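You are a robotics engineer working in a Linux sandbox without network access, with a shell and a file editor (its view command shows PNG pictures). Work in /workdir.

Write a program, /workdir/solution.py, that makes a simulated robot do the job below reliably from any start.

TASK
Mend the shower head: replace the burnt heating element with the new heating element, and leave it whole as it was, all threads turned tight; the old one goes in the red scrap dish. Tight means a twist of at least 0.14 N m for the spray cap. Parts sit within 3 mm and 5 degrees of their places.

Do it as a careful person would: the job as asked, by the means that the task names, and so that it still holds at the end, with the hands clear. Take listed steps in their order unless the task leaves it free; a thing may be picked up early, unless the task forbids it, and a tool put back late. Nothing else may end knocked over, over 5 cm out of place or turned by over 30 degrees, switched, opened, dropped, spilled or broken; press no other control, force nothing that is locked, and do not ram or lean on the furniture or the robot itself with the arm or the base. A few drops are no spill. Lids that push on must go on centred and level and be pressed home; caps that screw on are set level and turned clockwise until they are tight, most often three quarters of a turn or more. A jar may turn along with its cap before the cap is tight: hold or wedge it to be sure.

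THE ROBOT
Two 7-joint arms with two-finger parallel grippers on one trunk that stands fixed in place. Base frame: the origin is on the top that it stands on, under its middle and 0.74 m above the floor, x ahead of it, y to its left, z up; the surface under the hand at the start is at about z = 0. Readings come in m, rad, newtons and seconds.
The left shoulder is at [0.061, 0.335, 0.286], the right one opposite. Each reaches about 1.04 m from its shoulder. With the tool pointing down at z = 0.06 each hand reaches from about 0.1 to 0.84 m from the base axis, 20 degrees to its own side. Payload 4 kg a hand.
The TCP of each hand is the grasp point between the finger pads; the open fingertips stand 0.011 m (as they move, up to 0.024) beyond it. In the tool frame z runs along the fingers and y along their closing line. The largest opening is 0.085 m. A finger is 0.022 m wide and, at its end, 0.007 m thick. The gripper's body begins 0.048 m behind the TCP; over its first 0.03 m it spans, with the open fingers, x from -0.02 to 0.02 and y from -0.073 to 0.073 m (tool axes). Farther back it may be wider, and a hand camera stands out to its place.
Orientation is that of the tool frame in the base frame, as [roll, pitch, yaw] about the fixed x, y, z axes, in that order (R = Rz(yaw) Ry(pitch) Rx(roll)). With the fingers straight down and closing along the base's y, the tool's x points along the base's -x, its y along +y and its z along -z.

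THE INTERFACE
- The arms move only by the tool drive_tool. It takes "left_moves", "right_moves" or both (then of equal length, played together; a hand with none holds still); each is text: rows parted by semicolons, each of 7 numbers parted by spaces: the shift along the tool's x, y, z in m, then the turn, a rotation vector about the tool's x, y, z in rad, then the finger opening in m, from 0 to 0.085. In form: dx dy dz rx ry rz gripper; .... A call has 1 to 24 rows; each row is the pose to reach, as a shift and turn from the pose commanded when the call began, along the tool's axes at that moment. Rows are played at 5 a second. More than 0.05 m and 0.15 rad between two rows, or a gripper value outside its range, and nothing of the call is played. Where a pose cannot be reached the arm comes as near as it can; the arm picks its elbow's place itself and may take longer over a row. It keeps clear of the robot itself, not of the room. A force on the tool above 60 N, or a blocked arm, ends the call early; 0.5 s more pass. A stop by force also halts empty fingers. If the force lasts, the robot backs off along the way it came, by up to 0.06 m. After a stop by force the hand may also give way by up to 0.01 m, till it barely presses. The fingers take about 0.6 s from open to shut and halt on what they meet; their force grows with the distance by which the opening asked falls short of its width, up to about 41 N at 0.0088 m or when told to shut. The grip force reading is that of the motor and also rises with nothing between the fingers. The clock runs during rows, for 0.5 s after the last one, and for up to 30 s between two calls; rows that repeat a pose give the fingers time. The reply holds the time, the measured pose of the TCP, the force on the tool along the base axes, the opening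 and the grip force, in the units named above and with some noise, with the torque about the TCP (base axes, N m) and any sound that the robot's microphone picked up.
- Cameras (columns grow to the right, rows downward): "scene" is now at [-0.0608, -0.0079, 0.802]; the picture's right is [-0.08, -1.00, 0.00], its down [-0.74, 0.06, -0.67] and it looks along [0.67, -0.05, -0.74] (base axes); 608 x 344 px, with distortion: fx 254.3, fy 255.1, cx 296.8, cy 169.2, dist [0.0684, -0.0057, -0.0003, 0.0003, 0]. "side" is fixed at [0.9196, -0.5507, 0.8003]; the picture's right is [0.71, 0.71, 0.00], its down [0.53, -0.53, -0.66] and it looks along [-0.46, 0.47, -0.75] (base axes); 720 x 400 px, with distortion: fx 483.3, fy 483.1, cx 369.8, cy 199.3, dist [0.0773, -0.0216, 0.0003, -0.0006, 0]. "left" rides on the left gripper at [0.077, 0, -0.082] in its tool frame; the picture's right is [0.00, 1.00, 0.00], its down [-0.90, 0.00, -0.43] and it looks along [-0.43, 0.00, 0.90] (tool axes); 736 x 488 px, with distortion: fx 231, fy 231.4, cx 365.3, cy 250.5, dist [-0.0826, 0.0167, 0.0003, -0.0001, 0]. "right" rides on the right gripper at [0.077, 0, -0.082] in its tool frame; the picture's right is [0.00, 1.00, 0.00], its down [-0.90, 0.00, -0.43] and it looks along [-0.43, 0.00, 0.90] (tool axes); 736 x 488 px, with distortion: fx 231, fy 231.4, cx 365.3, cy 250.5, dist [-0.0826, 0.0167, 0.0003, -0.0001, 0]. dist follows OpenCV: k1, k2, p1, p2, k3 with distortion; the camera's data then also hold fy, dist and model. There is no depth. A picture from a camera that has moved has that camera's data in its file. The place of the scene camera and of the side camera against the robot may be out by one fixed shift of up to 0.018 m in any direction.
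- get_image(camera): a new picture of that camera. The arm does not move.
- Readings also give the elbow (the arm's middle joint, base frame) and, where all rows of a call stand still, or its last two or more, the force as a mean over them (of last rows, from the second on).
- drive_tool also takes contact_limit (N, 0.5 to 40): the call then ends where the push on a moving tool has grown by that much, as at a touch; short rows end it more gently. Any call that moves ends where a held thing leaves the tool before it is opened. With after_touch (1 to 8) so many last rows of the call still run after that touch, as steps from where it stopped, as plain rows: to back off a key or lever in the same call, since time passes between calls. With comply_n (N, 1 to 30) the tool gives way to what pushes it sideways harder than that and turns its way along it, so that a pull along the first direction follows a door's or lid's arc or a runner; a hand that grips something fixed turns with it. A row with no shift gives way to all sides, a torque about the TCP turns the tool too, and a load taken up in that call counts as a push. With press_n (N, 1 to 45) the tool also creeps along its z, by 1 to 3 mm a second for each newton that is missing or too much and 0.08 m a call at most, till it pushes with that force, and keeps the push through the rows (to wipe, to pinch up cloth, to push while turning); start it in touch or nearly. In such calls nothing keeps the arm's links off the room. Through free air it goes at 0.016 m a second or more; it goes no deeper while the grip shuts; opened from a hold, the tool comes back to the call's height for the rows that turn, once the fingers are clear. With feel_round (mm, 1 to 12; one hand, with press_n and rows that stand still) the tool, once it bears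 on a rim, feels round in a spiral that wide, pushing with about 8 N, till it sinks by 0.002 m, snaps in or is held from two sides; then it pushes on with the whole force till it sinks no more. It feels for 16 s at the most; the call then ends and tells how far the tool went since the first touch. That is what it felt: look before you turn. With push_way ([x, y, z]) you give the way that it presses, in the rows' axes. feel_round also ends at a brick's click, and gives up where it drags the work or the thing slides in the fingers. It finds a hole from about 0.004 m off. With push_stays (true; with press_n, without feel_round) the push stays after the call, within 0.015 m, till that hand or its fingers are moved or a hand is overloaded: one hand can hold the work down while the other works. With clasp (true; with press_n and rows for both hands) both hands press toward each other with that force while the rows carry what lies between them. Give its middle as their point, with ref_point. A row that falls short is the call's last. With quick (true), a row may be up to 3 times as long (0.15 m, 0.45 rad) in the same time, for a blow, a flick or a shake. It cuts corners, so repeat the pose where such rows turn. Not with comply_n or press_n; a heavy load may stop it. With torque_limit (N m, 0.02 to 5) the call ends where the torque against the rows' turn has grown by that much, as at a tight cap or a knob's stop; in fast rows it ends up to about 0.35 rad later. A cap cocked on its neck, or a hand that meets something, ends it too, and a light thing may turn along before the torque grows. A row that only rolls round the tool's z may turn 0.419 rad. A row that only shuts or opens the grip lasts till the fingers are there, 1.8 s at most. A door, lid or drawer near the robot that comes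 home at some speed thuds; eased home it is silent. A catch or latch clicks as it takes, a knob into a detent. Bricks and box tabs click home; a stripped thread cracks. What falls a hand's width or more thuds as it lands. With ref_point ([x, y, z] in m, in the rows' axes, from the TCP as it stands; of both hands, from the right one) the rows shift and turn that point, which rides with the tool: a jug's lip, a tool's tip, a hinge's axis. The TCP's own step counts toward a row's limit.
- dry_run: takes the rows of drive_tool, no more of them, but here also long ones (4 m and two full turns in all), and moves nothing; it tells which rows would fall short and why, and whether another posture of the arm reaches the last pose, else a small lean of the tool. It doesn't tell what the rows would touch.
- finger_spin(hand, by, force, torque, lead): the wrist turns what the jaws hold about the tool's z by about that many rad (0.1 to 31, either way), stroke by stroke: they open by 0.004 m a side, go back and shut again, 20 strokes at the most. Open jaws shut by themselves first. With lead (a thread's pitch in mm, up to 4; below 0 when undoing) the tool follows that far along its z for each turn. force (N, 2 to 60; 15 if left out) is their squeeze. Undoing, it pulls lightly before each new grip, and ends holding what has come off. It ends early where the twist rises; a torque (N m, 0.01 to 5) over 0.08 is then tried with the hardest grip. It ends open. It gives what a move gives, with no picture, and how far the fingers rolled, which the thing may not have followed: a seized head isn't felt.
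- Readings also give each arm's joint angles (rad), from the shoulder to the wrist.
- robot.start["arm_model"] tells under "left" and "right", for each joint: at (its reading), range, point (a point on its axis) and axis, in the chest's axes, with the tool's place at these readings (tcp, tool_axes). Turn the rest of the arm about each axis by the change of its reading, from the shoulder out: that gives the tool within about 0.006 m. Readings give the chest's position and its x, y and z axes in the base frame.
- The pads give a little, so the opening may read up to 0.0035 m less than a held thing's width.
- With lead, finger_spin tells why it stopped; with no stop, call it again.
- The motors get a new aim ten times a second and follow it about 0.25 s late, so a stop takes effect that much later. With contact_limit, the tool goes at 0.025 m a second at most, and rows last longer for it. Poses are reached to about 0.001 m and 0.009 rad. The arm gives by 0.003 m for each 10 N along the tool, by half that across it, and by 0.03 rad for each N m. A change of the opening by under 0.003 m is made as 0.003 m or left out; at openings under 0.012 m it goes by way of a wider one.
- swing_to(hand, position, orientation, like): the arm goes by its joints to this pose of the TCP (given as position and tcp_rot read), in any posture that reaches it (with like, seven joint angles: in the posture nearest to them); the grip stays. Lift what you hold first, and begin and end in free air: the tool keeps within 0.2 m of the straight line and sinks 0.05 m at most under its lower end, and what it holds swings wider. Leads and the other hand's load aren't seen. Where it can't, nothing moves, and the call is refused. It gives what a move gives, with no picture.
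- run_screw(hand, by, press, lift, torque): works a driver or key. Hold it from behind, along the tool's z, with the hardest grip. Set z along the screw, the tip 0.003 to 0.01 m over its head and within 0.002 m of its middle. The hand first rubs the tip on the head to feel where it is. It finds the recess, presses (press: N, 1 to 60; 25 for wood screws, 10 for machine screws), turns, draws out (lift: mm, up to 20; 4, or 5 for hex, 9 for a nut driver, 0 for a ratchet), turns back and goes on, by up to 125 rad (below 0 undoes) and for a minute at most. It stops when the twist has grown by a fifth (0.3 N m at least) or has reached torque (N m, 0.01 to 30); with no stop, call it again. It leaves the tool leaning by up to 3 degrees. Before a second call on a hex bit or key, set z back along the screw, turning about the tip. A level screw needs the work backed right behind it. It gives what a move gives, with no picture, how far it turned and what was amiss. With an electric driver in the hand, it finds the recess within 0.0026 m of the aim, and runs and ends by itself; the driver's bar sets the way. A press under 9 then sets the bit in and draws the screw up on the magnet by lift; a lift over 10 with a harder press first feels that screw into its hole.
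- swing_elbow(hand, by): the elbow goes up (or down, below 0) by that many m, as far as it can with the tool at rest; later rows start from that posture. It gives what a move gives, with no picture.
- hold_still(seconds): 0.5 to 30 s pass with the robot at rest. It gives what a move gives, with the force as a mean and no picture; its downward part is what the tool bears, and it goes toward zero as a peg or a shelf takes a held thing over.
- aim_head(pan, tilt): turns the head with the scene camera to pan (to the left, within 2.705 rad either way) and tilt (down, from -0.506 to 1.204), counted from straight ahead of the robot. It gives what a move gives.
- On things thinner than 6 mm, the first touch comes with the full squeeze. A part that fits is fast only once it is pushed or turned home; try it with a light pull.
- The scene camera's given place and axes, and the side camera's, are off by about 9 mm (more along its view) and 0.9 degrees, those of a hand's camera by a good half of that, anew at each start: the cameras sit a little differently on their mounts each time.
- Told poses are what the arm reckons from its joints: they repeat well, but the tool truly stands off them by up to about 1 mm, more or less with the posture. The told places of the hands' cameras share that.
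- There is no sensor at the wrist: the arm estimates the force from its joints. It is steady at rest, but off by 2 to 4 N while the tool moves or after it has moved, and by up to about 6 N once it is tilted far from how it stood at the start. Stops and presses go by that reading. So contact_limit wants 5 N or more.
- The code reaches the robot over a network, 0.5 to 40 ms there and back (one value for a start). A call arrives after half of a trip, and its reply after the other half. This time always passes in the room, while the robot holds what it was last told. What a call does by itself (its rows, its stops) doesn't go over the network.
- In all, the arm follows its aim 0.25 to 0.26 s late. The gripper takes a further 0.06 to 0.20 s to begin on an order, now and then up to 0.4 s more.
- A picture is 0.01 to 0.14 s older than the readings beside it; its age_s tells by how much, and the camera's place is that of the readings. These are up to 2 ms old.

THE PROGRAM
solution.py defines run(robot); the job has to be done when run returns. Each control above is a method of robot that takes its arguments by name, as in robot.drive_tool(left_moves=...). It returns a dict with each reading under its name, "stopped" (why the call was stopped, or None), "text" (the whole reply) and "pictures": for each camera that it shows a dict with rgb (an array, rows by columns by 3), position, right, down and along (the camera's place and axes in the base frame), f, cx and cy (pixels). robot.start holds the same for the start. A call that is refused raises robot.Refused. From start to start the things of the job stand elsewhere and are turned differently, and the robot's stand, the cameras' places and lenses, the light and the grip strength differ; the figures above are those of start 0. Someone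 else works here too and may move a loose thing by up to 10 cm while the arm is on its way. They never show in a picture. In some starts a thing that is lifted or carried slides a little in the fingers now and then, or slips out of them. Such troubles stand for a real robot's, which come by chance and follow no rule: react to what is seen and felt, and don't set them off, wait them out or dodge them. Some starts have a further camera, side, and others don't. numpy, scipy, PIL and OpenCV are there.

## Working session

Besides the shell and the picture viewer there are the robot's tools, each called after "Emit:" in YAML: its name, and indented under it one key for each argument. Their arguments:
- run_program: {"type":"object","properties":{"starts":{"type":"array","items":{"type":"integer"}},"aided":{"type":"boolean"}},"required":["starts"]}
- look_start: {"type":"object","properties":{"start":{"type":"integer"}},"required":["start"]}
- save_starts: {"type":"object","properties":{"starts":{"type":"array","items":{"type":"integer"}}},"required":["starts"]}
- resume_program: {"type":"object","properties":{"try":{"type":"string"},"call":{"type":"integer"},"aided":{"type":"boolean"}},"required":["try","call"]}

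Start 0 reads:
time_s: 0.0
left_position: [0.4483, 0.1023, 0.3247]
left_tcp_rot: [3.142, 0.0, 3.141]
left_force: [0.1, 0.0, 0.1]
left_wrist_torque: [0.0, 0.01, -0.01]
left_grip_width: 0.0853
left_grasp_force: 0.0
left_joint angles: [0.25, 0.37, -0.415, 1.377, 0.148, 1.424, 2.48]
left_elbow: [0.2072, 0.2991, 0.6791]
right_position: [0.4453, -0.3113, 0.3109]
right_tcp_rot: [-3.142, 0.002, -3.142]
right_force: [0.0, 0.0, 0.0]
right_wrist_torque: [0.0, 0.0, 0.0]
right_grip_width: 0.0853
right_grasp_force: 0.1
right_joint angles: [-0.853, 0.648, -1.567, 1.602, 0.649, 1.543, 2.41]
right_elbow: [0.2151, -0.525, 0.625]
chest position: [0.0001, 0.0001, 0.2858]
chest axes: [[1.0, -0.0002, 0.0], [0.0002, 1.0, 0.0], [0.0, 0.0, 1.0]]
head pan, tilt: [-0.079, 0.836]
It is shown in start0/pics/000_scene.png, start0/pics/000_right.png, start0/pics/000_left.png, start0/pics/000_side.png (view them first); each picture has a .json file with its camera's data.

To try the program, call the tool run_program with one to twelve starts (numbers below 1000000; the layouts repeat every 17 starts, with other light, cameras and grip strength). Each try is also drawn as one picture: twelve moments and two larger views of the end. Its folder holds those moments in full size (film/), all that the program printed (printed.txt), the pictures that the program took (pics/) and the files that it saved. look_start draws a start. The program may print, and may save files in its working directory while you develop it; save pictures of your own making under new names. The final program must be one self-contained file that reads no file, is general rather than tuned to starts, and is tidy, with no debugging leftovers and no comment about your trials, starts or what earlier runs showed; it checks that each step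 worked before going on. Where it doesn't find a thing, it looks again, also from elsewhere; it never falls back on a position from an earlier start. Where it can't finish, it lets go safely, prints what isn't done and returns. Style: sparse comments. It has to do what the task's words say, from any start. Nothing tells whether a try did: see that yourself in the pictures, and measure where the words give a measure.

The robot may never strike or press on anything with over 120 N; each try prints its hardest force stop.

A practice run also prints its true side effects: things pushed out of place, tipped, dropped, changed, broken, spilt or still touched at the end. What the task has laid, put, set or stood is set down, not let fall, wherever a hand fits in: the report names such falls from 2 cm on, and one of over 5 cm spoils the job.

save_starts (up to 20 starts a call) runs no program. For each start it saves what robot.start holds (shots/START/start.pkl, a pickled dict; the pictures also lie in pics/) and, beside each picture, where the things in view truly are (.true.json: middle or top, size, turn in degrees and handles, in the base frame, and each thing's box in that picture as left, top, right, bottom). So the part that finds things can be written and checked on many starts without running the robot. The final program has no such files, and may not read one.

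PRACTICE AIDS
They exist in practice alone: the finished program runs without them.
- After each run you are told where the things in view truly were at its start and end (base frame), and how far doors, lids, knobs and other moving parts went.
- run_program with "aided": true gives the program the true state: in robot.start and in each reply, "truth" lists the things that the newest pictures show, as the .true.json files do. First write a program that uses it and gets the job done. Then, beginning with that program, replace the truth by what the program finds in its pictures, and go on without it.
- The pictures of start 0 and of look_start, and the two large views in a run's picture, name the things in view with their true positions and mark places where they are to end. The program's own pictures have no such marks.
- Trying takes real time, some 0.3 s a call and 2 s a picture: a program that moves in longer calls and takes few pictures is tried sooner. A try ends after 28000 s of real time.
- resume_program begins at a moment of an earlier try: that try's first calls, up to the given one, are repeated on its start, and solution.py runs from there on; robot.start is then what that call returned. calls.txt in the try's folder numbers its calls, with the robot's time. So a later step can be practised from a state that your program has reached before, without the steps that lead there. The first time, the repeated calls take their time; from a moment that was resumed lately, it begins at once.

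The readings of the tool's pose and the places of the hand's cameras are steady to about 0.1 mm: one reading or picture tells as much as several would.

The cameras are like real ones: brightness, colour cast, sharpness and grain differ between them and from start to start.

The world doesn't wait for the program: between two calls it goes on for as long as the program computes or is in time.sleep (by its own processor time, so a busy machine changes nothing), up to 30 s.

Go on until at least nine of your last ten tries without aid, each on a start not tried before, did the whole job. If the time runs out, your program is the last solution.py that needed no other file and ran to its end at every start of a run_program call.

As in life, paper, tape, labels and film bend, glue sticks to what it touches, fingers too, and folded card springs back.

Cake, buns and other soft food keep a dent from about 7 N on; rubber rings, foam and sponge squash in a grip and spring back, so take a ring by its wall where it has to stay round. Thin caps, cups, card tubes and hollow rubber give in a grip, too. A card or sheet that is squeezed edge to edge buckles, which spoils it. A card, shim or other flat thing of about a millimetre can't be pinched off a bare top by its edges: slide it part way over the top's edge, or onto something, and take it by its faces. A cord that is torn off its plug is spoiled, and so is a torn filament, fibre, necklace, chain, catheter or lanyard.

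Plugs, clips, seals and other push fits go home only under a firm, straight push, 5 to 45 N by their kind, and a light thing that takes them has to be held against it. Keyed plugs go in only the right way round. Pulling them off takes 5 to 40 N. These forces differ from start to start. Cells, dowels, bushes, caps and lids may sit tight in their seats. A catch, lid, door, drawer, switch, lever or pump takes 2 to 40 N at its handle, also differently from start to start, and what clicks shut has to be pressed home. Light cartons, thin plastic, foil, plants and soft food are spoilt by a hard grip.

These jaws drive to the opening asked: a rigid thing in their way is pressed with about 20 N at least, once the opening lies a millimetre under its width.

```bash
cd /workdir && ls -laR . | head -50 && cat start0/pics/*.json && nproc && python3 -c "import cv2,scipy,numpy,sys;print(cv2.__version__,scipy.__version__,numpy.__version__,sys.version)"
```

```text
.:
total 16
drwxr-xr-x  4 agent agent 4096 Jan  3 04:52 .
drwxr-xr-x 22 root  root  4096 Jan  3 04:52 ..
drwxr-xr-x  2 agent agent 4096 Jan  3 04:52 pics
drwxr-xr-x  3 agent agent 4096 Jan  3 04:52 start0

./pics:
total 8
drwxr-xr-x 2 agent agent 4096 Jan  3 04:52 .
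drwxr-xr-x 4 agent agent 4096 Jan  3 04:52 ..

./start0:
total 12
drwxr-xr-x 3 agent agent 4096 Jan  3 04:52 .
drwxr-xr-x 4 agent agent 4096 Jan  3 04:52 ..
drwxr-xr-x 2 agent agent 4096 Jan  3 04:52 pics

./start0/pics:
total 1680
drwxr-xr-x 2 agent agent   4096 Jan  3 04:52 .
drwxr-xr-x 3 agent agent   4096 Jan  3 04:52 ..
-rw-r--r-- 1 agent agent    275 Jan  1  1970 000_left.json
-rw-r--r-- 1 agent agent 393675 Jan  1  1970 000_left.png
-rw-r--r-- 1 agent agent    275 Jan  1  1970 000_right.json
-rw-r--r-- 1 agent agent 554431 Jan  1  1970 000_right.png
-rw-r--r-- 1 agent agent    279 Jan  1  1970 000_scene.json
-rw-r--r-- 1 agent agent 308628 Jan  1  1970 000_scene.png
-rw-r--r-- 1 agent agent    277 Jan  1  1970 000_side.json
-rw-r--r-- 1 agent agent 427400 Jan  1  1970 000_side.png
{"position": [0.3719, 0.1022, 0.4054], "right": [0.0002, 1.0, -0.0008], "down": [0.9021, 0.0002, 0.4316], "along": [0.4316, -0.0008, -0.9021], "f": 231.0, "cx": 365.3, "cy": 250.5, "fy": 231.4, "dist": [-0.0826, 0.0167, 0.0003, -0.0001, 0], "model": "radial", "age_s": 0.042}{"position": [0.3668, -0.3126, 0.3912], "right": [-0.0008, 1.0, -0.0007], "down": [0.902, 0.001, 0.4317], "along": [0.4317, -0.0002, -0.9021], "f": 231.0, "cx": 365.3, "cy": 250.5, "fy": 231.4, "dist": [-0.0826, 0.0167, 0.0003, -0.0001, 0], "model": "radial", "age_s": 0.017}{"position": [-0.0608, -0.0079, 0.802], "right": [-0.0793, -0.9969, 0.0], "down": [-0.7396, 0.0588, -0.6705], "along": [0.6684, -0.0532, -0.7419], "f": 254.3, "cx": 296.8, "cy": 169.2, "fy": 255.1, "dist": [0.0684, -0.0057, -0.0003, 0.0003, 0], "model": "radial", "age_s": 0.046}{"position": [0.9196, -0.5507, 0.8003], "right": [0.7084, 0.7058, 0.0], "down": [0.5324, -0.5344, -0.6565], "along": [-0.4634, 0.4651, -0.7543], "f": 483.3, "cx": 369.8, "cy":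 199.3, "fy": 483.1, "dist": [0.0773, -0.0216, 0.0003, -0.0006, 0], "model": "radial", "age_s": 0.022}2
4.12.0 1.16.1 2.3.5 3.13.15 (main, Aug  5 2026, 12:25:43) [GCC 15.3.0]
```

View /workdir/start0/pics/000_scene.png

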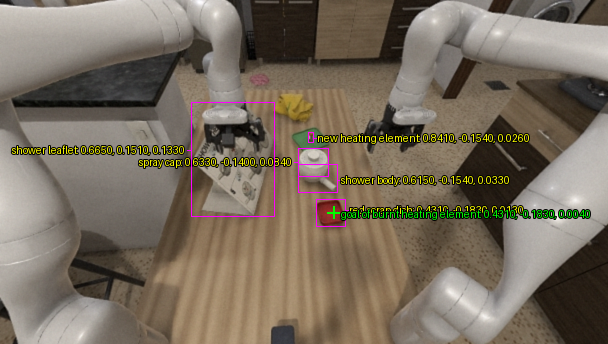

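View /workdir/start0/pics/000_right.png

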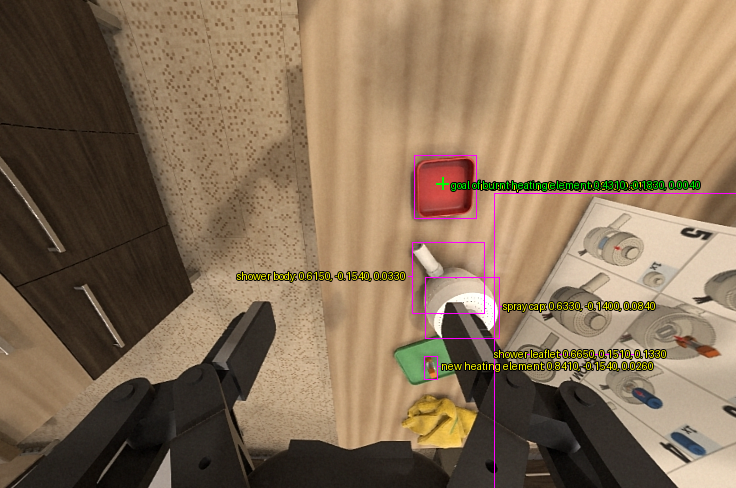

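View /workdir/start0/pics/000_left.png

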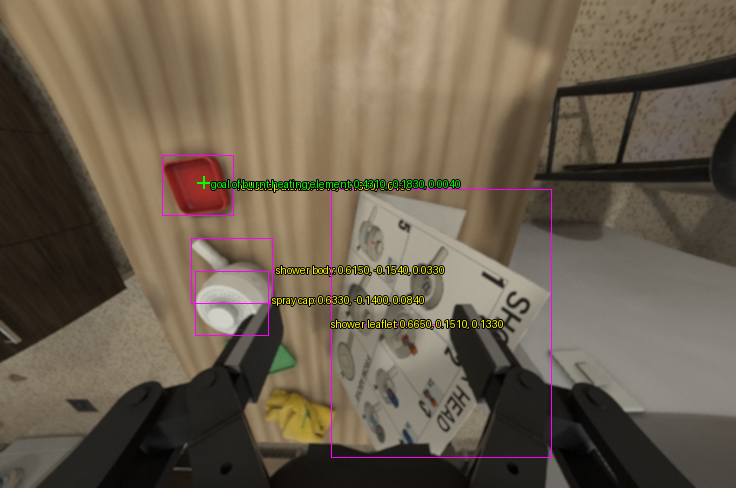

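View /workdir/start0/pics/000_side.png

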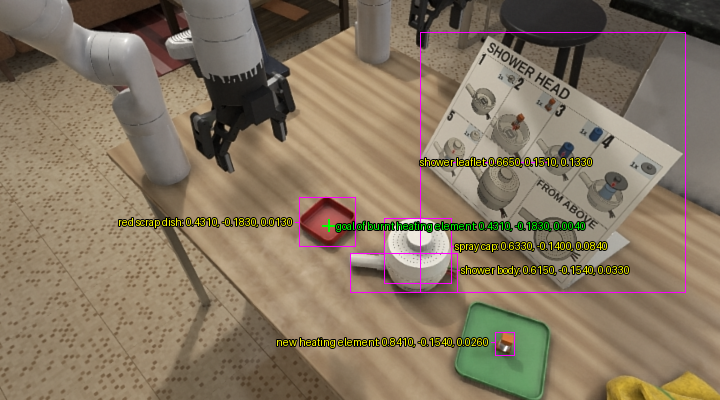

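Emit:
save_starts:
  starts: [0,1,2,3,4,5,6,7,8,9,10,11,12,13,14,15,16]

```text
shots/0: start.pkl, pics/000_scene.true.json, pics/000_right.true.json, pics/000_left.true.json, pics/000_side.true.json
shots/1: start.pkl, pics/000_scene.true.json, pics/000_right.true.json, pics/000_left.true.json, pics/000_side.true.json
shots/2: start.pkl, pics/000_scene.true.json, pics/000_right.true.json, pics/000_left.true.json, pics/000_side.true.json
shots/3: start.pkl, pics/000_scene.true.json, pics/000_right.true.json, pics/000_left.true.json, pics/000_side.true.json
shots/4: start.pkl, pics/000_scene.true.json, pics/000_right.true.json, pics/000_left.true.json, pics/000_side.true.json
shots/5: start.pkl, pics/000_scene.true.json, pics/000_right.true.json, pics/000_left.true.json, pics/000_side.true.json
shots/6: start.pkl, pics/000_scene.true.json, pics/000_right.true.json, pics/000_left.true.json, pics/000_side.true.json
shots/7: start.pkl, pics/000_scene.true.json, pics/000_right.true.json, pics/000_left.true.json, pics/000_side.true.json
shots/8: start.pkl, pics/000_scene.true.json, pics/000_right.true.json, pics/000_left.true.json, pics/000_side.true.json
shots/9: start.pkl, pics/000_scene.true.json, pics/000_right.true.json, pics/000_left.true.json, pics/000_side.true.json
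shots/10: start.pkl, pics/000_scene.true.json, pics/000_right.true.json, pics/000_left.true.json, pics/000_side.true.json
shots/11: start.pkl, pics/000_scene.true.json, pics/000_right.true.json, pics/000_left.true.json, pics/000_side.true.json
shots/12: start.pkl, pics/000_scene.true.json, pics/000_right.true.json, pics/000_left.true.json, pics/000_side.true.json
shots/13: start.pkl, pics/000_scene.true.json, pics/000_right.true.json, pics/000_left.true.json, pics/000_side.true.json
shots/14: start.pkl, pics/000_scene.true.json, pics/000_right.true.json, pics/000_left.true.json, pics/000_side.true.json
shots/15: start.pkl, pics/000_scene.true.json, pics/000_right.true.json, pics/000_left.true.json, pics/000_side.true.json
shots/16: start.pkl, pics/000_scene.true.json, pics/000_right.true.json, pics/000_left.true.json, pics/000_side.true.json
```

```bash
cd /workdir && ls -R shots/0 shots/1; cat shots/0/pics/000_side.true.json; echo; python3 -c "
import pickle
d=pickle.load(open('shots/0/start.pkl','rb'))
for k,v in d.items():
    if k=='pictures':
        for c,p in v.items(): print(c,{a:(b if a!='rgb' else b.shape) for a,b in p.items()})
    else: print(k,repr(v))
"
```

```text
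shots/0:
pics
start.pkl

shots/0/pics:
000_left.json
000_left.png
000_left.true.json
000_right.json
000_right.png
000_right.true.json
000_scene.json
000_scene.png
000_scene.true.json
000_side.json
000_side.png
000_side.true.json

shots/1:
pics
start.pkl

shots/1/pics:
000_left.json
000_left.png
000_left.true.json
000_right.json
000_right.png
000_right.true.json
000_scene.json
000_scene.png
000_scene.true.json
000_side.json
000_side.png
000_side.true.json
{"time_s": 0.0, "things": [{"name": "shower body", "centre": [0.615, -0.154, 0.033], "size": [0.205, 0.12, 0.065], "yaw": 38.0, "tilt": 0, "foot_top_z": [0.0, 0.065], "box": [350, 253, 457, 292]}, {"name": "new heating element", "centre": [0.841, -0.154, 0.026], "size": [0.024, 0.016, 0.043], "yaw": 24.0, "tilt": 0, "foot_top_z": [0.004, 0.047], "box": [495, 332, 514, 355]}, {"name": "spray cap", "centre": [0.633, -0.14, 0.084], "size": [0.12, 0.12, 0.056], "yaw": 38.0, "tilt": 0, "foot_top_z": [0.056, 0.112], "box": [384, 218, 451, 283]}, {"name": "shower scrap", "top": [0.431, -0.183, 0.004], "size": [0.084, 0.084], "yaw": 6.0}, {"name": "shower leaflet", "centre": [0.665, 0.151, 0.133], "size": [0.42, 0.193, 0.265], "yaw": -11.0, "tilt": 0, "foot_top_z": [0.0, 0.265], "box": [420, 32, 685, 292]}, {"name": "red scrap dish", "centre": [0.431, -0.183, 0.013], "size": [0.09, 0.09, 0.025], "yaw": 6.0, "tilt": 0, "foot_top_z": [0.0, 0.025], "box": [299, 197, 355, 246]}]}
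stopped None
text 'time_s: 0.0\nleft_position: [0.4483, 0.1023, 0.3247]\nleft_tcp_rot: [3.142, 0.0, 3.141]\nleft_force: [0.1, 0.0, 0.1]\nleft_wrist_torque: [0.0, 0.01, -0.01]\nleft_grip_width: 0.0853\nleft_grasp_force: 0.0\nleft_joint angles: [0.25, 0.37, -0.415, 1.377, 0.148, 1.424, 2.48]\nleft_elbow: [0.2072, 0.2991, 0.6791]\nright_position: [0.4453, -0.3113, 0.3109]\nright_tcp_rot: [-3.142, 0.002, -3.142]\nright_force: [0.0, 0.0, 0.0]\nright_wrist_torque: [0.0, 0.0, 0.0]\nright_grip_width: 0.0853\nright_grasp_force: 0.1\nright_joint angles: [-0.853, 0.648, -1.567, 1.602, 0.649, 1.543, 2.41]\nright_elbow: [0.2151, -0.525, 0.625]\nchest position: [0.0001, 0.0001, 0.2858]\nchest axes: [[1.0, -0.0002, 0.0], [0.0002, 1.0, 0.0], [0.0, 0.0, 1.0]]\nhead pan, tilt: [-0.079, 0.836]'
time_s 0.0
left_position [0.4483, 0.1023, 0.3247]
left_tcp_rot [3.142, 0.0, 3.141]
left_force [0.1, 0.0, 0.1]
left_wrist_torque [0.0, 0.01, -0.01]
left_grip_width 0.0853
left_grasp_force 0.0
left_joint angles [0.25, 0.37, -0.415, 1.377, 0.148, 1.424, 2.48]
left_elbow [0.2072, 0.2991, 0.6791]
right_position [0.4453, -0.3113, 0.3109]
right_tcp_rot [-3.142, 0.002, -3.142]
right_force [0.0, 0.0, 0.0]
right_wrist_torque [0.0, 0.0, 0.0]
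right_grip_width 0.0853
right_grasp_force 0.1
right_joint angles [-0.853, 0.648, -1.567, 1.602, 0.649, 1.543, 2.41]
right_elbow [0.2151, -0.525, 0.625]
chest position [0.0001, 0.0001, 0.2858]
chest axes [[1.0, -0.0002, 0.0], [0.0002, 1.0, 0.0], [0.0, 0.0, 1.0]]
head pan, tilt [-0.079, 0.836]
scene {'position': array([-0.0608, -0.0079,  0.802 ]), 'right': array([-0.0793, -0.9969,  0.    ]), 'down': array([-0.7396,  0.0588, -0.6705]), 'along': array([ 0.6684, -0.0532, -0.7419]), 'f': 254.3, 'cx': 296.8, 'cy': 169.2, 'fy': 255.1, 'dist': array([ 0.0684, -0.0057, -0.0003,  0.0003,  0.    ]), 'model': 'radial', 'age_s': 0.046, 'rgb': (344, 608, 3)}
right {'position': array([ 0.3668, -0.3126,  0.3912]), 'right': array([-8.e-04,  1.e+00, -7.e-04]), 'down': array([0.902 , 0.001 , 0.4317]), 'along': array([ 4.317e-01, -2.000e-04, -9.021e-01]), 'f': 231.0, 'cx': 365.3, 'cy': 250.5, 'fy': 231.4, 'dist': array([-0.0826,  0.0167,  0.0003, -0.0001,  0.    ]), 'model': 'radial', 'age_s': 0.017, 'rgb': (488, 736, 3)}
left {'position': array([0.3719, 0.1022, 0.4054]), 'right': array([ 2.e-04,  1.e+00, -8.e-04]), 'down': array([9.021e-01, 2.000e-04, 4.316e-01]), 'along': array([ 4.316e-01, -8.000e-04, -9.021e-01]), 'f': 231.0, 'cx': 365.3, 'cy': 250.5, 'fy': 231.4, 'dist': array([-0.0826,  0.0167,  0.0003, -0.0001,  0.    ]), 'model': 'radial', 'age_s': 0.042, 'rgb': (488, 736, 3)}
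side {'position': array([ 0.9196, -0.5507,  0.8003]), 'right': array([0.7084, 0.7058, 0.    ]), 'down': array([ 0.5324, -0.5344, -0.6565]), 'along': array([-0.4634,  0.4651, -0.7543]), 'f': 483.3, 'cx': 369.8, 'cy': 199.3, 'fy': 483.1, 'dist': array([ 0.0773, -0.0216,  0.0003, -0.0006,  0.    ]), 'model': 'radial', 'age_s': 0.022, 'rgb': (400, 720, 3)}
arm_model {'left': {'at': [0.24888, 0.37036, -0.41626, 1.37689, 0.14888, 1.42436, 2.48029], 'range': [[-3.05433, 3.05433], [-2.19911, 2.19911], [-3.05433, 3.05433], [0.03491, 2.53073], [-3.05433, 3.05433], [-2.04204, 2.04204], [-3.05433, 3.05433]], 'point': [[0.06, 0.33, -0.1283], [0.0613, 0.3352, 0.0], [0.1367, 0.3226, 0.1962], [0.2067, 0.2988, 0.3932], [0.3657, 0.1671, 0.3639], [0.4483, 0.1026, 0.3485], [0.4483, 0.1025, 0.181]], 'axis': [[0.0, 0.0, -1.0], [0.2462, 0.9692, 0.0], [0.3508, -0.0891, 0.9322], [0.5905, 0.7937, -0.1463], [0.7808, -0.6077, -0.1453], [0.6142, 0.7891, 0.0004], [0.0007, 0.0, -1.0]], 'slides': [False, False, False, False, False, False, False], 'tcp': [0.4484, 0.1025, 0.039], 'tool_axes': [[-1.0, 0.0002, -0.0007], [0.0002, 1.0, 0.0], [0.0007, 0.0, -1.0]]}, 'right': {'at': [-0.85416, 0.64839, -1.56661, 1.60186, 0.64926, 1.5427, 2.41047], 'range': [[-3.05433, 3.05433], [-2.19911, 2.19911], [-3.05433, 3.05433], [0.03491, 2.53073], [-3.05433, 3.05433], [-2.04204, 2.04204], [-3.05433, 3.05433]], 'point': [[0.06, -0.33, -0.1283], [0.0559, -0.3335, 0.0], [0.1346, -0.4335, 0.1677], [0.2147, -0.5255, 0.3393], [0.3664, -0.3824, 0.3374], [0.445, -0.3115, 0.3345], [0.4451, -0.3113, 0.1671]], 'axis': [[0.0, 0.0, 1.0], [0.754, 0.6569, 0.0], [-0.3967, 0.4553, -0.7971], [-0.5204, 0.6038, 0.6039], [-0.7436, -0.6681, 0.0273], [-0.6684, 0.7438, -0.0007], [-0.001, 0.0, 1.0]], 'slides': [False, False, False, False, False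, False, False], 'tcp': [0.4452, -0.3113, 0.025], 'tool_axes': [[-1.0, -0.0008, -0.001], [-0.0008, 1.0, 0.0], [0.001, 0.0, -1.0]]}}
```

```bash
cd /workdir && python3 -c "
import json,glob,pickle
for s in range(17):
    T={}
    for f in glob.glob(f'shots/{s}/pics/*.true.json'):
        j=json.load(open(f))
        for t in (j if isinstance(j,list) else j['things']):
            T[t['name']]=t
    d=pickle.load(open(f'shots/{s}/start.pkl','rb'))
    print(s,list(d['pictures']),d['left_position'],d['right_position'],d['head pan, tilt'])
    for n,t in sorted(T.items()):
        print('    ',{k:v for k,v in t.items() if 'box' not in k})
"
```

```text
0 ['scene', 'right', 'left', 'side'] [0.4483, 0.1023, 0.3247] [0.4453, -0.3113, 0.3109] [-0.079, 0.836]
     {'name': 'new heating element', 'centre': [0.841, -0.154, 0.026], 'size': [0.024, 0.016, 0.043], 'yaw': 24.0, 'tilt': 0, 'foot_top_z': [0.004, 0.047]}
     {'name': 'red scrap dish', 'centre': [0.431, -0.183, 0.013], 'size': [0.09, 0.09, 0.025], 'yaw': 6.0, 'tilt': 0, 'foot_top_z': [0.0, 0.025]}
     {'name': 'shower body', 'centre': [0.615, -0.154, 0.033], 'size': [0.205, 0.12, 0.065], 'yaw': 38.0, 'tilt': 0, 'foot_top_z': [0.0, 0.065]}
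     {'name': 'shower leaflet', 'centre': [0.665, 0.151, 0.133], 'size': [0.42, 0.193, 0.265], 'yaw': -11.0, 'tilt': 0, 'foot_top_z': [0.0, 0.265]}
     {'name': 'shower scrap', 'top': [0.431, -0.183, 0.004], 'size': [0.084, 0.084], 'yaw': 6.0}
     {'name': 'spray cap', 'centre': [0.633, -0.14, 0.084], 'size': [0.12, 0.12, 0.056], 'yaw': 38.0, 'tilt': 0, 'foot_top_z': [0.056, 0.112]}
1 ['scene', 'right', 'left', 'side'] [0.4199, 0.472, 0.2583] [0.375, 0.024, 0.2789] [0.267, 1.166]
     {'name': 'new heating element', 'centre': [0.234, 0.324, 0.026], 'size': [0.024, 0.016, 0.043], 'yaw': 68.0, 'tilt': 0, 'foot_top_z': [0.004, 0.047]}
     {'name': 'red scrap dish', 'centre': [0.169, -0.114, 0.013], 'size': [0.09, 0.09, 0.025], 'yaw': 90.0, 'tilt': 0, 'foot_top_z': [0.0, 0.025]}
     {'name': 'shower body', 'centre': [0.237, 0.089, 0.033], 'size': [0.205, 0.12, 0.065], 'yaw': 75.0, 'tilt': 0, 'foot_top_z': [0.0, 0.065]}
     {'name': 'shower scrap', 'top': [0.169, -0.114, 0.004], 'size': [0.084, 0.084], 'yaw': 90.0}
     {'name': 'small green tray', 'centre': [0.234, 0.324, 0.006], 'size': [0.14, 0.14, 0.012], 'yaw': 68.0, 'tilt': 0, 'foot_top_z': [0.0, 0.012]}
     {'name': 'spray cap', 'centre': [0.243, 0.111, 0.084], 'size': [0.12, 0.12, 0.056], 'yaw': 75.0, 'tilt': 0, 'foot_top_z': [0.056, 0.112]}
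2 ['scene', 'right', 'left', 'side'] [0.4176, 0.1928, 0.3] [0.4993, -0.3358, 0.3003] [0.145, 0.97]
     {'name': 'new heating element', 'centre': [0.673, 0.204, 0.026], 'size': [0.024, 0.016, 0.043], 'yaw': 10.0, 'tilt': 0, 'foot_top_z': [0.004, 0.047]}
     {'name': 'red scrap dish', 'centre': [0.363, -0.089, 0.013], 'size': [0.09, 0.09, 0.025], 'yaw': 55.0, 'tilt': 0, 'foot_top_z': [0.0, 0.025]}
     {'name': 'shower body', 'centre': [0.577, -0.024, 0.033], 'size': [0.205, 0.12, 0.065], 'yaw': 31.0, 'tilt': 0, 'foot_top_z': [0.0, 0.065]}
     {'name': 'shower leaflet', 'centre': [0.308, 0.275, 0.133], 'size': [0.42, 0.193, 0.265], 'yaw': 32.0, 'tilt': 0, 'foot_top_z': [0.0, 0.265]}
     {'name': 'shower scrap', 'top': [0.363, -0.089, 0.004], 'size': [0.084, 0.084], 'yaw': 55.0}
     {'name': 'small green tray', 'centre': [0.673, 0.204, 0.006], 'size': [0.14, 0.14, 0.012], 'yaw': 10.0, 'tilt': 0, 'foot_top_z': [0.0, 0.012]}
     {'name': 'spray cap', 'centre': [0.596, -0.012, 0.084], 'size': [0.12, 0.12, 0.056], 'yaw': 31.0, 'tilt': 0, 'foot_top_z': [0.056, 0.112]}
3 ['scene', 'right', 'left', 'side'] [0.4277, 0.1685, 0.3237] [0.4911, -0.2331, 0.2735] [0.344, 0.892]
     {'name': 'new heating element', 'centre': [0.663, 0.177, 0.026], 'size': [0.024, 0.016, 0.043], 'yaw': 49.0, 'tilt': 0, 'foot_top_z': [0.004, 0.047]}
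     {'name': 'red scrap dish', 'centre': [0.375, -0.134, 0.013], 'size': [0.09, 0.09, 0.025], 'yaw': 45.0, 'tilt': 0, 'foot_top_z': [0.0, 0.025]}
     {'name': 'shower body', 'centre': [0.534, -0.041, 0.033], 'size': [0.205, 0.12, 0.065], 'yaw': 24.0, 'tilt': 0, 'foot_top_z': [0.0, 0.065]}
     {'name': 'shower leaflet', 'centre': [0.319, 0.283, 0.133], 'size': [0.42, 0.193, 0.265], 'yaw': 39.0, 'tilt': 0, 'foot_top_z': [0.0, 0.265]}
     {'name': 'shower scrap', 'top': [0.375, -0.134, 0.004], 'size': [0.084, 0.084], 'yaw': 45.0}
     {'name': 'small green tray', 'centre': [0.663, 0.177, 0.006], 'size': [0.14, 0.14, 0.012], 'yaw': 49.0, 'tilt': 0, 'foot_top_z': [0.0, 0.012]}
     {'name': 'spray cap', 'centre': [0.555, -0.032, 0.084], 'size': [0.12, 0.12, 0.056], 'yaw': 24.0, 'tilt': 0, 'foot_top_z': [0.056, 0.112]}
4 ['scene', 'right', 'left', 'side'] [0.4596, -0.0087, 0.3648] [0.452, -0.3833, 0.3022] [-0.325, 0.853]
     {'name': 'new heating element', 'centre': [0.872, -0.235, 0.026], 'size': [0.024, 0.016, 0.043], 'yaw': 29.0, 'tilt': 0, 'foot_top_z': [0.004, 0.047]}
     {'name': 'red scrap dish', 'centre': [0.428, -0.21, 0.013], 'size': [0.09, 0.09, 0.025], 'yaw': 8.0, 'tilt': 0, 'foot_top_z': [0.0, 0.025]}
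     {'name': 'shower body', 'centre': [0.611, -0.252, 0.033], 'size': [0.205, 0.12, 0.065], 'yaw': -39.0, 'tilt': 0, 'foot_top_z': [0.0, 0.065]}
     {'name': 'shower leaflet', 'centre': [0.672, 0.142, 0.133], 'size': [0.42, 0.193, 0.265], 'yaw': -8.0, 'tilt': 0, 'foot_top_z': [0.0, 0.265]}
     {'name': 'shower scrap', 'top': [0.428, -0.21, 0.004], 'size': [0.084, 0.084], 'yaw': 8.0}
     {'name': 'spray cap', 'centre': [0.629, -0.266, 0.084], 'size': [0.12, 0.12, 0.056], 'yaw': -39.0, 'tilt': 0, 'foot_top_z': [0.056, 0.112]}
5 ['scene', 'right', 'left', 'side'] [0.4125, 0.2028, 0.2722] [0.4363, -0.1446, 0.2597] [0.344, 0.935]
     {'name': 'new heating element', 'centre': [0.694, 0.209, 0.026], 'size': [0.024, 0.016, 0.043], 'yaw': 47.0, 'tilt': 0, 'foot_top_z': [0.004, 0.047]}
     {'name': 'red scrap dish', 'centre': [0.354, -0.084, 0.013], 'size': [0.09, 0.09, 0.025], 'yaw': 54.0, 'tilt': 0, 'foot_top_z': [0.0, 0.025]}
     {'name': 'shower body', 'centre': [0.539, -0.006, 0.033], 'size': [0.205, 0.12, 0.065], 'yaw': 37.0, 'tilt': 0, 'foot_top_z': [0.0, 0.065]}
     {'name': 'shower leaflet', 'centre': [0.328, 0.284, 0.133], 'size': [0.42, 0.193, 0.265], 'yaw': 46.0, 'tilt': 0, 'foot_top_z': [0.0, 0.265]}
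     {'name': 'shower scrap', 'top': [0.354, -0.084, 0.004], 'size': [0.084, 0.084], 'yaw': 54.0}
     {'name': 'small green tray', 'centre': [0.694, 0.209, 0.006], 'size': [0.14, 0.14, 0.012], 'yaw': 47.0, 'tilt': 0, 'foot_top_z': [0.0, 0.012]}
     {'name': 'spray cap', 'centre': [0.557, 0.008, 0.084], 'size': [0.12, 0.12, 0.056], 'yaw': 37.0, 'tilt': 0, 'foot_top_z': [0.056, 0.112]}
6 ['scene', 'right', 'left', 'side'] [0.4554, 0.0628, 0.365] [0.4939, -0.3154, 0.3089] [0.286, 1.005]
     {'name': 'new heating element', 'centre': [0.88, -0.184, 0.026], 'size': [0.024, 0.016, 0.043], 'yaw': 11.0, 'tilt': 0, 'foot_top_z': [0.004, 0.047]}
     {'name': 'red scrap dish', 'centre': [0.446, -0.186, 0.013], 'size': [0.09, 0.09, 0.025], 'yaw': -6.0, 'tilt': 0, 'foot_top_z': [0.0, 0.025]}
     {'name': 'shower body', 'centre': [0.639, -0.152, 0.033], 'size': [0.205, 0.12, 0.065], 'yaw': -9.0, 'tilt': 0, 'foot_top_z': [0.0, 0.065]}
     {'name': 'shower leaflet', 'centre': [0.682, 0.169, 0.133], 'size': [0.42, 0.193, 0.265], 'yaw': 8.0, 'tilt': 0, 'foot_top_z': [0.0, 0.265]}
     {'name': 'shower scrap', 'top': [0.446, -0.186, 0.004], 'size': [0.084, 0.084], 'yaw': -6.0}
     {'name': 'spray cap', 'centre': [0.661, -0.156, 0.084], 'size': [0.12, 0.12, 0.056], 'yaw': -9.0, 'tilt': 0, 'foot_top_z': [0.056, 0.112]}
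7 ['scene', 'right', 'left', 'side'] [0.4863, 0.5746, 0.2701] [0.3762, 0.0139, 0.3365] [0.379, 1.086]
     {'name': 'new heating element', 'centre': [0.203, 0.498, 0.026], 'size': [0.024, 0.016, 0.043], 'yaw': 64.0, 'tilt': 0, 'foot_top_z': [0.004, 0.047]}
     {'name': 'red scrap dish', 'centre': [0.207, 0.074, 0.013], 'size': [0.09, 0.09, 0.025], 'yaw': 93.0, 'tilt': 0, 'foot_top_z': [0.0, 0.025]}
     {'name': 'shower body', 'centre': [0.325, 0.27, 0.033], 'size': [0.205, 0.12, 0.065], 'yaw': 123.0, 'tilt': 0, 'foot_top_z': [0.0, 0.065]}
     {'name': 'shower scrap', 'top': [0.207, 0.074, 0.004], 'size': [0.084, 0.084], 'yaw': 93.0}
     {'name': 'small green tray', 'centre': [0.203, 0.498, 0.006], 'size': [0.14, 0.14, 0.012], 'yaw': 64.0, 'tilt': 0, 'foot_top_z': [0.0, 0.012]}
     {'name': 'spray cap', 'centre': [0.312, 0.289, 0.084], 'size': [0.12, 0.12, 0.056], 'yaw': 123.0, 'tilt': 0, 'foot_top_z': [0.056, 0.112]}
8 ['scene', 'right', 'left', 'side'] [0.4571, 0.0494, 0.3654] [0.441, -0.3829, 0.327] [-0.328, 0.801]
     {'name': 'new heating element', 'centre': [0.829, -0.216, 0.026], 'size': [0.024, 0.016, 0.043], 'yaw': 9.0, 'tilt': 0, 'foot_top_z': [0.004, 0.047]}
     {'name': 'red scrap dish', 'centre': [0.426, -0.194, 0.013], 'size': [0.09, 0.09, 0.025], 'yaw': 4.0, 'tilt': 0, 'foot_top_z': [0.0, 0.025]}
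     {'name': 'shower body', 'centre': [0.616, -0.266, 0.033], 'size': [0.205, 0.12, 0.065], 'yaw': -40.0, 'tilt': 0, 'foot_top_z': [0.0, 0.065]}
     {'name': 'shower leaflet', 'centre': [0.654, 0.193, 0.133], 'size': [0.42, 0.193, 0.265], 'yaw': 18.0, 'tilt': 0, 'foot_top_z': [0.0, 0.265]}
     {'name': 'shower scrap', 'top': [0.426, -0.194, 0.004], 'size': [0.084, 0.084], 'yaw': 4.0}
     {'name': 'spray cap', 'centre': [0.634, -0.281, 0.084], 'size': [0.12, 0.12, 0.056], 'yaw': -40.0, 'tilt': 0, 'foot_top_z': [0.056, 0.112]}
9 ['scene', 'right', 'left', 'side'] [0.4554, 0.0624, 0.3646] [0.4062, -0.3617, 0.3288] [-0.131, 0.895]
     {'name': 'new heating element', 'centre': [0.879, -0.189, 0.026], 'size': [0.024, 0.016, 0.043], 'yaw': -7.0, 'tilt': 0, 'foot_top_z': [0.004, 0.047]}
     {'name': 'red scrap dish', 'centre': [0.427, -0.2, 0.013], 'size': [0.09, 0.09, 0.025], 'yaw': 3.0, 'tilt': 0, 'foot_top_z': [0.0, 0.025]}
     {'name': 'shower body', 'centre': [0.663, -0.21, 0.033], 'size': [0.205, 0.12, 0.065], 'yaw': 1.0, 'tilt': 0, 'foot_top_z': [0.0, 0.065]}
     {'name': 'shower leaflet', 'centre': [0.661, 0.126, 0.133], 'size': [0.42, 0.193, 0.265], 'yaw': -10.0, 'tilt': 0, 'foot_top_z': [0.0, 0.265]}
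     {'name': 'shower scrap', 'top': [0.427, -0.2, 0.004], 'size': [0.084, 0.084], 'yaw': 3.0}
     {'name': 'spray cap', 'centre': [0.685, -0.21, 0.084], 'size': [0.12, 0.12, 0.056], 'yaw': 1.0, 'tilt': 0, 'foot_top_z': [0.056, 0.112]}
10 ['scene', 'right', 'left', 'side'] [0.4548, -0.0682, 0.3651] [0.4094, -0.6315, 0.2775] [-0.824, 1.044]
     {'name': 'new heating element', 'centre': [0.558, -0.183, 0.026], 'size': [0.024, 0.016, 0.043], 'yaw': -34.0, 'tilt': 0, 'foot_top_z': [0.004, 0.047]}
     {'name': 'shower body', 'centre': [0.318, -0.266, 0.033], 'size': [0.205, 0.12, 0.065], 'yaw': -31.0, 'tilt': 0, 'foot_top_z': [0.0, 0.065]}
     {'name': 'shower leaflet', 'centre': [0.356, 0.159, 0.133], 'size': [0.42, 0.193, 0.265], 'yaw': 16.0, 'tilt': 0, 'foot_top_z': [0.0, 0.265]}
     {'name': 'shower scrap', 'top': [0.124, -0.164, 0.004], 'size': [0.084, 0.084], 'yaw': 18.0}
     {'name': 'small green tray', 'centre': [0.558, -0.183, 0.006], 'size': [0.14, 0.14, 0.012], 'yaw': -34.0, 'tilt': 0, 'foot_top_z': [0.0, 0.012]}
     {'name': 'spray cap', 'centre': [0.338, -0.278, 0.084], 'size': [0.12, 0.12, 0.056], 'yaw': -31.0, 'tilt': 0, 'foot_top_z': [0.056, 0.112]}
11 ['scene', 'right', 'left', 'side'] [0.4569, 0.0553, 0.365] [0.4271, -0.3362, 0.276] [-0.126, 0.728]
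     {'name': 'new heating element', 'centre': [0.855, -0.295, 0.026], 'size': [0.024, 0.016, 0.043], 'yaw': 15.0, 'tilt': 0, 'foot_top_z': [0.004, 0.047]}
     {'name': 'red scrap dish', 'centre': [0.442, -0.223, 0.013], 'size': [0.09, 0.09, 0.025], 'yaw': -21.0, 'tilt': 0, 'foot_top_z': [0.0, 0.025]}
     {'name': 'shower body', 'centre': [0.636, -0.151, 0.033], 'size': [0.205, 0.12, 0.065], 'yaw': -29.0, 'tilt': 0, 'foot_top_z': [0.0, 0.065]}
     {'name': 'shower leaflet', 'centre': [0.669, 0.138, 0.133], 'size': [0.42, 0.193, 0.265], 'yaw': -17.0, 'tilt': 0, 'foot_top_z': [0.0, 0.265]}
     {'name': 'shower scrap', 'top': [0.442, -0.223, 0.004], 'size': [0.084, 0.084], 'yaw': -21.0}
     {'name': 'spray cap', 'centre': [0.656, -0.162, 0.084], 'size': [0.12, 0.12, 0.056], 'yaw': -29.0, 'tilt': 0, 'foot_top_z': [0.056, 0.112]}
12 ['scene', 'right', 'left', 'side'] [0.5416, 0.0457, 0.3066] [0.4099, -0.3575, 0.3127] [-0.234, 0.768]
     {'name': 'new heating element', 'centre': [0.816, -0.164, 0.026], 'size': [0.024, 0.016, 0.043], 'yaw': -4.0, 'tilt': 0, 'foot_top_z': [0.004, 0.047]}
     {'name': 'red scrap dish', 'centre': [0.422, -0.22, 0.013], 'size': [0.09, 0.09, 0.025], 'yaw': -1.0, 'tilt': 0, 'foot_top_z': [0.0, 0.025]}
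     {'name': 'shower body', 'centre': [0.616, -0.155, 0.033], 'size': [0.205, 0.12, 0.065], 'yaw': 5.0, 'tilt': 0, 'foot_top_z': [0.0, 0.065]}
     {'name': 'shower leaflet', 'centre': [0.695, 0.164, 0.133], 'size': [0.42, 0.193, 0.265], 'yaw': -2.0, 'tilt': 0, 'foot_top_z': [0.0, 0.265]}
     {'name': 'shower scrap', 'top': [0.422, -0.22, 0.004], 'size': [0.084, 0.084], 'yaw': -1.0}
     {'name': 'spray cap', 'centre': [0.639, -0.153, 0.084], 'size': [0.12, 0.12, 0.056], 'yaw': 5.0, 'tilt': 0, 'foot_top_z': [0.056, 0.112]}
13 ['scene', 'right', 'left', 'side'] [0.4138, 0.2004, 0.2926] [0.4989, -0.3352, 0.2444] [-0.141, 0.976]
     {'name': 'new heating element', 'centre': [0.751, 0.151, 0.026], 'size': [0.024, 0.016, 0.043], 'yaw': 65.0, 'tilt': 0, 'foot_top_z': [0.004, 0.047]}
     {'name': 'red scrap dish', 'centre': [0.363, -0.109, 0.013], 'size': [0.09, 0.09, 0.025], 'yaw': 33.0, 'tilt': 0, 'foot_top_z': [0.0, 0.025]}
     {'name': 'shower body', 'centre': [0.497, 0.022, 0.033], 'size': [0.205, 0.12, 0.065], 'yaw': -4.0, 'tilt': 0, 'foot_top_z': [0.0, 0.065]}
     {'name': 'shower leaflet', 'centre': [0.313, 0.304, 0.133], 'size': [0.42, 0.193, 0.265], 'yaw': 39.0, 'tilt': 0, 'foot_top_z': [0.0, 0.265]}
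     {'name': 'shower scrap', 'top': [0.363, -0.109, 0.004], 'size': [0.084, 0.084], 'yaw': 33.0}
     {'name': 'small green tray', 'centre': [0.751, 0.151, 0.006], 'size': [0.14, 0.14, 0.012], 'yaw': 65.0, 'tilt': 0, 'foot_top_z': [0.0, 0.012]}
     {'name': 'spray cap', 'centre': [0.52, 0.02, 0.084], 'size': [0.12, 0.12, 0.056], 'yaw': -4.0, 'tilt': 0, 'foot_top_z': [0.056, 0.112]}
14 ['scene', 'right', 'left', 'side'] [0.4141, 0.1996, 0.3376] [0.499, -0.3351, 0.2443] [0.002, 0.962]
     {'name': 'new heating element', 'centre': [0.65, 0.172, 0.026], 'size': [0.024, 0.016, 0.043], 'yaw': 50.0, 'tilt': 0, 'foot_top_z': [0.004, 0.047]}
     {'name': 'red scrap dish', 'centre': [0.389, -0.146, 0.013], 'size': [0.09, 0.09, 0.025], 'yaw': 41.0, 'tilt': 0, 'foot_top_z': [0.0, 0.025]}
     {'name': 'shower body', 'centre': [0.463, 0.042, 0.033], 'size': [0.205, 0.12, 0.065], 'yaw': 75.0, 'tilt': 0, 'foot_top_z': [0.0, 0.065]}
     {'name': 'shower leaflet', 'centre': [0.3, 0.291, 0.133], 'size': [0.42, 0.193, 0.265], 'yaw': 40.0, 'tilt': 0, 'foot_top_z': [0.0, 0.265]}
     {'name': 'shower scrap', 'top': [0.389, -0.146, 0.004], 'size': [0.084, 0.084], 'yaw': 41.0}
     {'name': 'small green tray', 'centre': [0.65, 0.172, 0.006], 'size': [0.14, 0.14, 0.012], 'yaw': 50.0, 'tilt': 0, 'foot_top_z': [0.0, 0.012]}
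     {'name': 'spray cap', 'centre': [0.469, 0.063, 0.084], 'size': [0.12, 0.12, 0.056], 'yaw': 75.0, 'tilt': 0, 'foot_top_z': [0.056, 0.112]}
15 ['scene', 'right', 'left', 'side'] [0.4057, 0.4778, 0.2954] [0.3747, 0.0348, 0.3411] [0.808, 1.086]
     {'name': 'new heating element', 'centre': [0.328, 0.535, 0.026], 'size': [0.024, 0.016, 0.043], 'yaw': 69.0, 'tilt': 0, 'foot_top_z': [0.004, 0.047]}
     {'name': 'red scrap dish', 'centre': [0.212, 0.086, 0.013], 'size': [0.09, 0.09, 0.025], 'yaw': 83.0, 'tilt': 0, 'foot_top_z': [0.0, 0.025]}
     {'name': 'shower body', 'centre': [0.25, 0.281, 0.033], 'size': [0.205, 0.12, 0.065], 'yaw': 103.0, 'tilt': 0, 'foot_top_z': [0.0, 0.065]}
     {'name': 'shower scrap', 'top': [0.212, 0.086, 0.004], 'size': [0.084, 0.084], 'yaw': 83.0}
     {'name': 'small green tray', 'centre': [0.328, 0.535, 0.006], 'size': [0.14, 0.14, 0.012], 'yaw': 69.0, 'tilt': 0, 'foot_top_z': [0.0, 0.012]}
     {'name': 'spray cap', 'centre': [0.245, 0.303, 0.084], 'size': [0.12, 0.12, 0.056], 'yaw': 103.0, 'tilt': 0, 'foot_top_z': [0.056, 0.112]}
16 ['scene', 'right', 'left', 'side'] [0.4584, -0.0433, 0.3645] [0.4639, -0.4639, 0.2864] [-0.213, 0.956]
     {'name': 'new heating element', 'centre': [0.662, -0.285, 0.026], 'size': [0.024, 0.016, 0.043], 'yaw': -3.0, 'tilt': 0, 'foot_top_z': [0.004, 0.047]}
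     {'name': 'red scrap dish', 'centre': [0.22, -0.218, 0.013], 'size': [0.09, 0.09, 0.025], 'yaw': -1.0, 'tilt': 0, 'foot_top_z': [0.0, 0.025]}
     {'name': 'shower body', 'centre': [0.426, -0.212, 0.033], 'size': [0.205, 0.12, 0.065], 'yaw': 49.0, 'tilt': 0, 'foot_top_z': [0.0, 0.065]}
     {'name': 'shower leaflet', 'centre': [0.468, 0.157, 0.133], 'size': [0.42, 0.193, 0.265], 'yaw': 4.0, 'tilt': 0, 'foot_top_z': [0.0, 0.265]}
     {'name': 'shower scrap', 'top': [0.22, -0.218, 0.004], 'size': [0.084, 0.084], 'yaw': -1.0}
     {'name': 'small green tray', 'centre': [0.662, -0.285, 0.006], 'size': [0.14, 0.14, 0.012], 'yaw': -3.0, 'tilt': 0, 'foot_top_z': [0.0, 0.012]}
     {'name': 'spray cap', 'centre': [0.441, -0.195, 0.084], 'size': [0.12, 0.12, 0.056], 'yaw': 49.0, 'tilt': 0, 'foot_top_z': [0.056, 0.112]}
```

```bash
cd /workdir && mkdir -p v && python3 -c "
from PIL import Image
def mont(fs,cols,out,sc=1):
    ims=[Image.open(f).convert('RGB') for f in fs]
    w=max(i.width for i in ims);h=max(i.height for i in ims)
    M=Image.new('RGB',(w*cols,h*((len(ims)+cols-1)//cols)))
    for k,i in enumerate(ims): M.paste(i,((k%cols)*w,(k//cols)*h))
    M=M.resize((int(M.width*sc),int(M.height*sc)),Image.LANCZOS);M.save(out)
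mont([f'shots/{s}/pics/000_scene.png' for s in range(9)],3,'v/a.png')
mont([f'shots/{s}/pics/000_scene.png' for s in range(9,17)],3,'v/b.png')
mont([f'shots/{s}/pics/000_side.png' for s in range(9)],3,'v/c.png',0.9)
i=Image.open('shots/0/pics/000_side.png').crop((400,20,700,300));i.resize((1200,1120),Image.LANCZOS).save('v/d.png')
"
```

```text
(no output)
```

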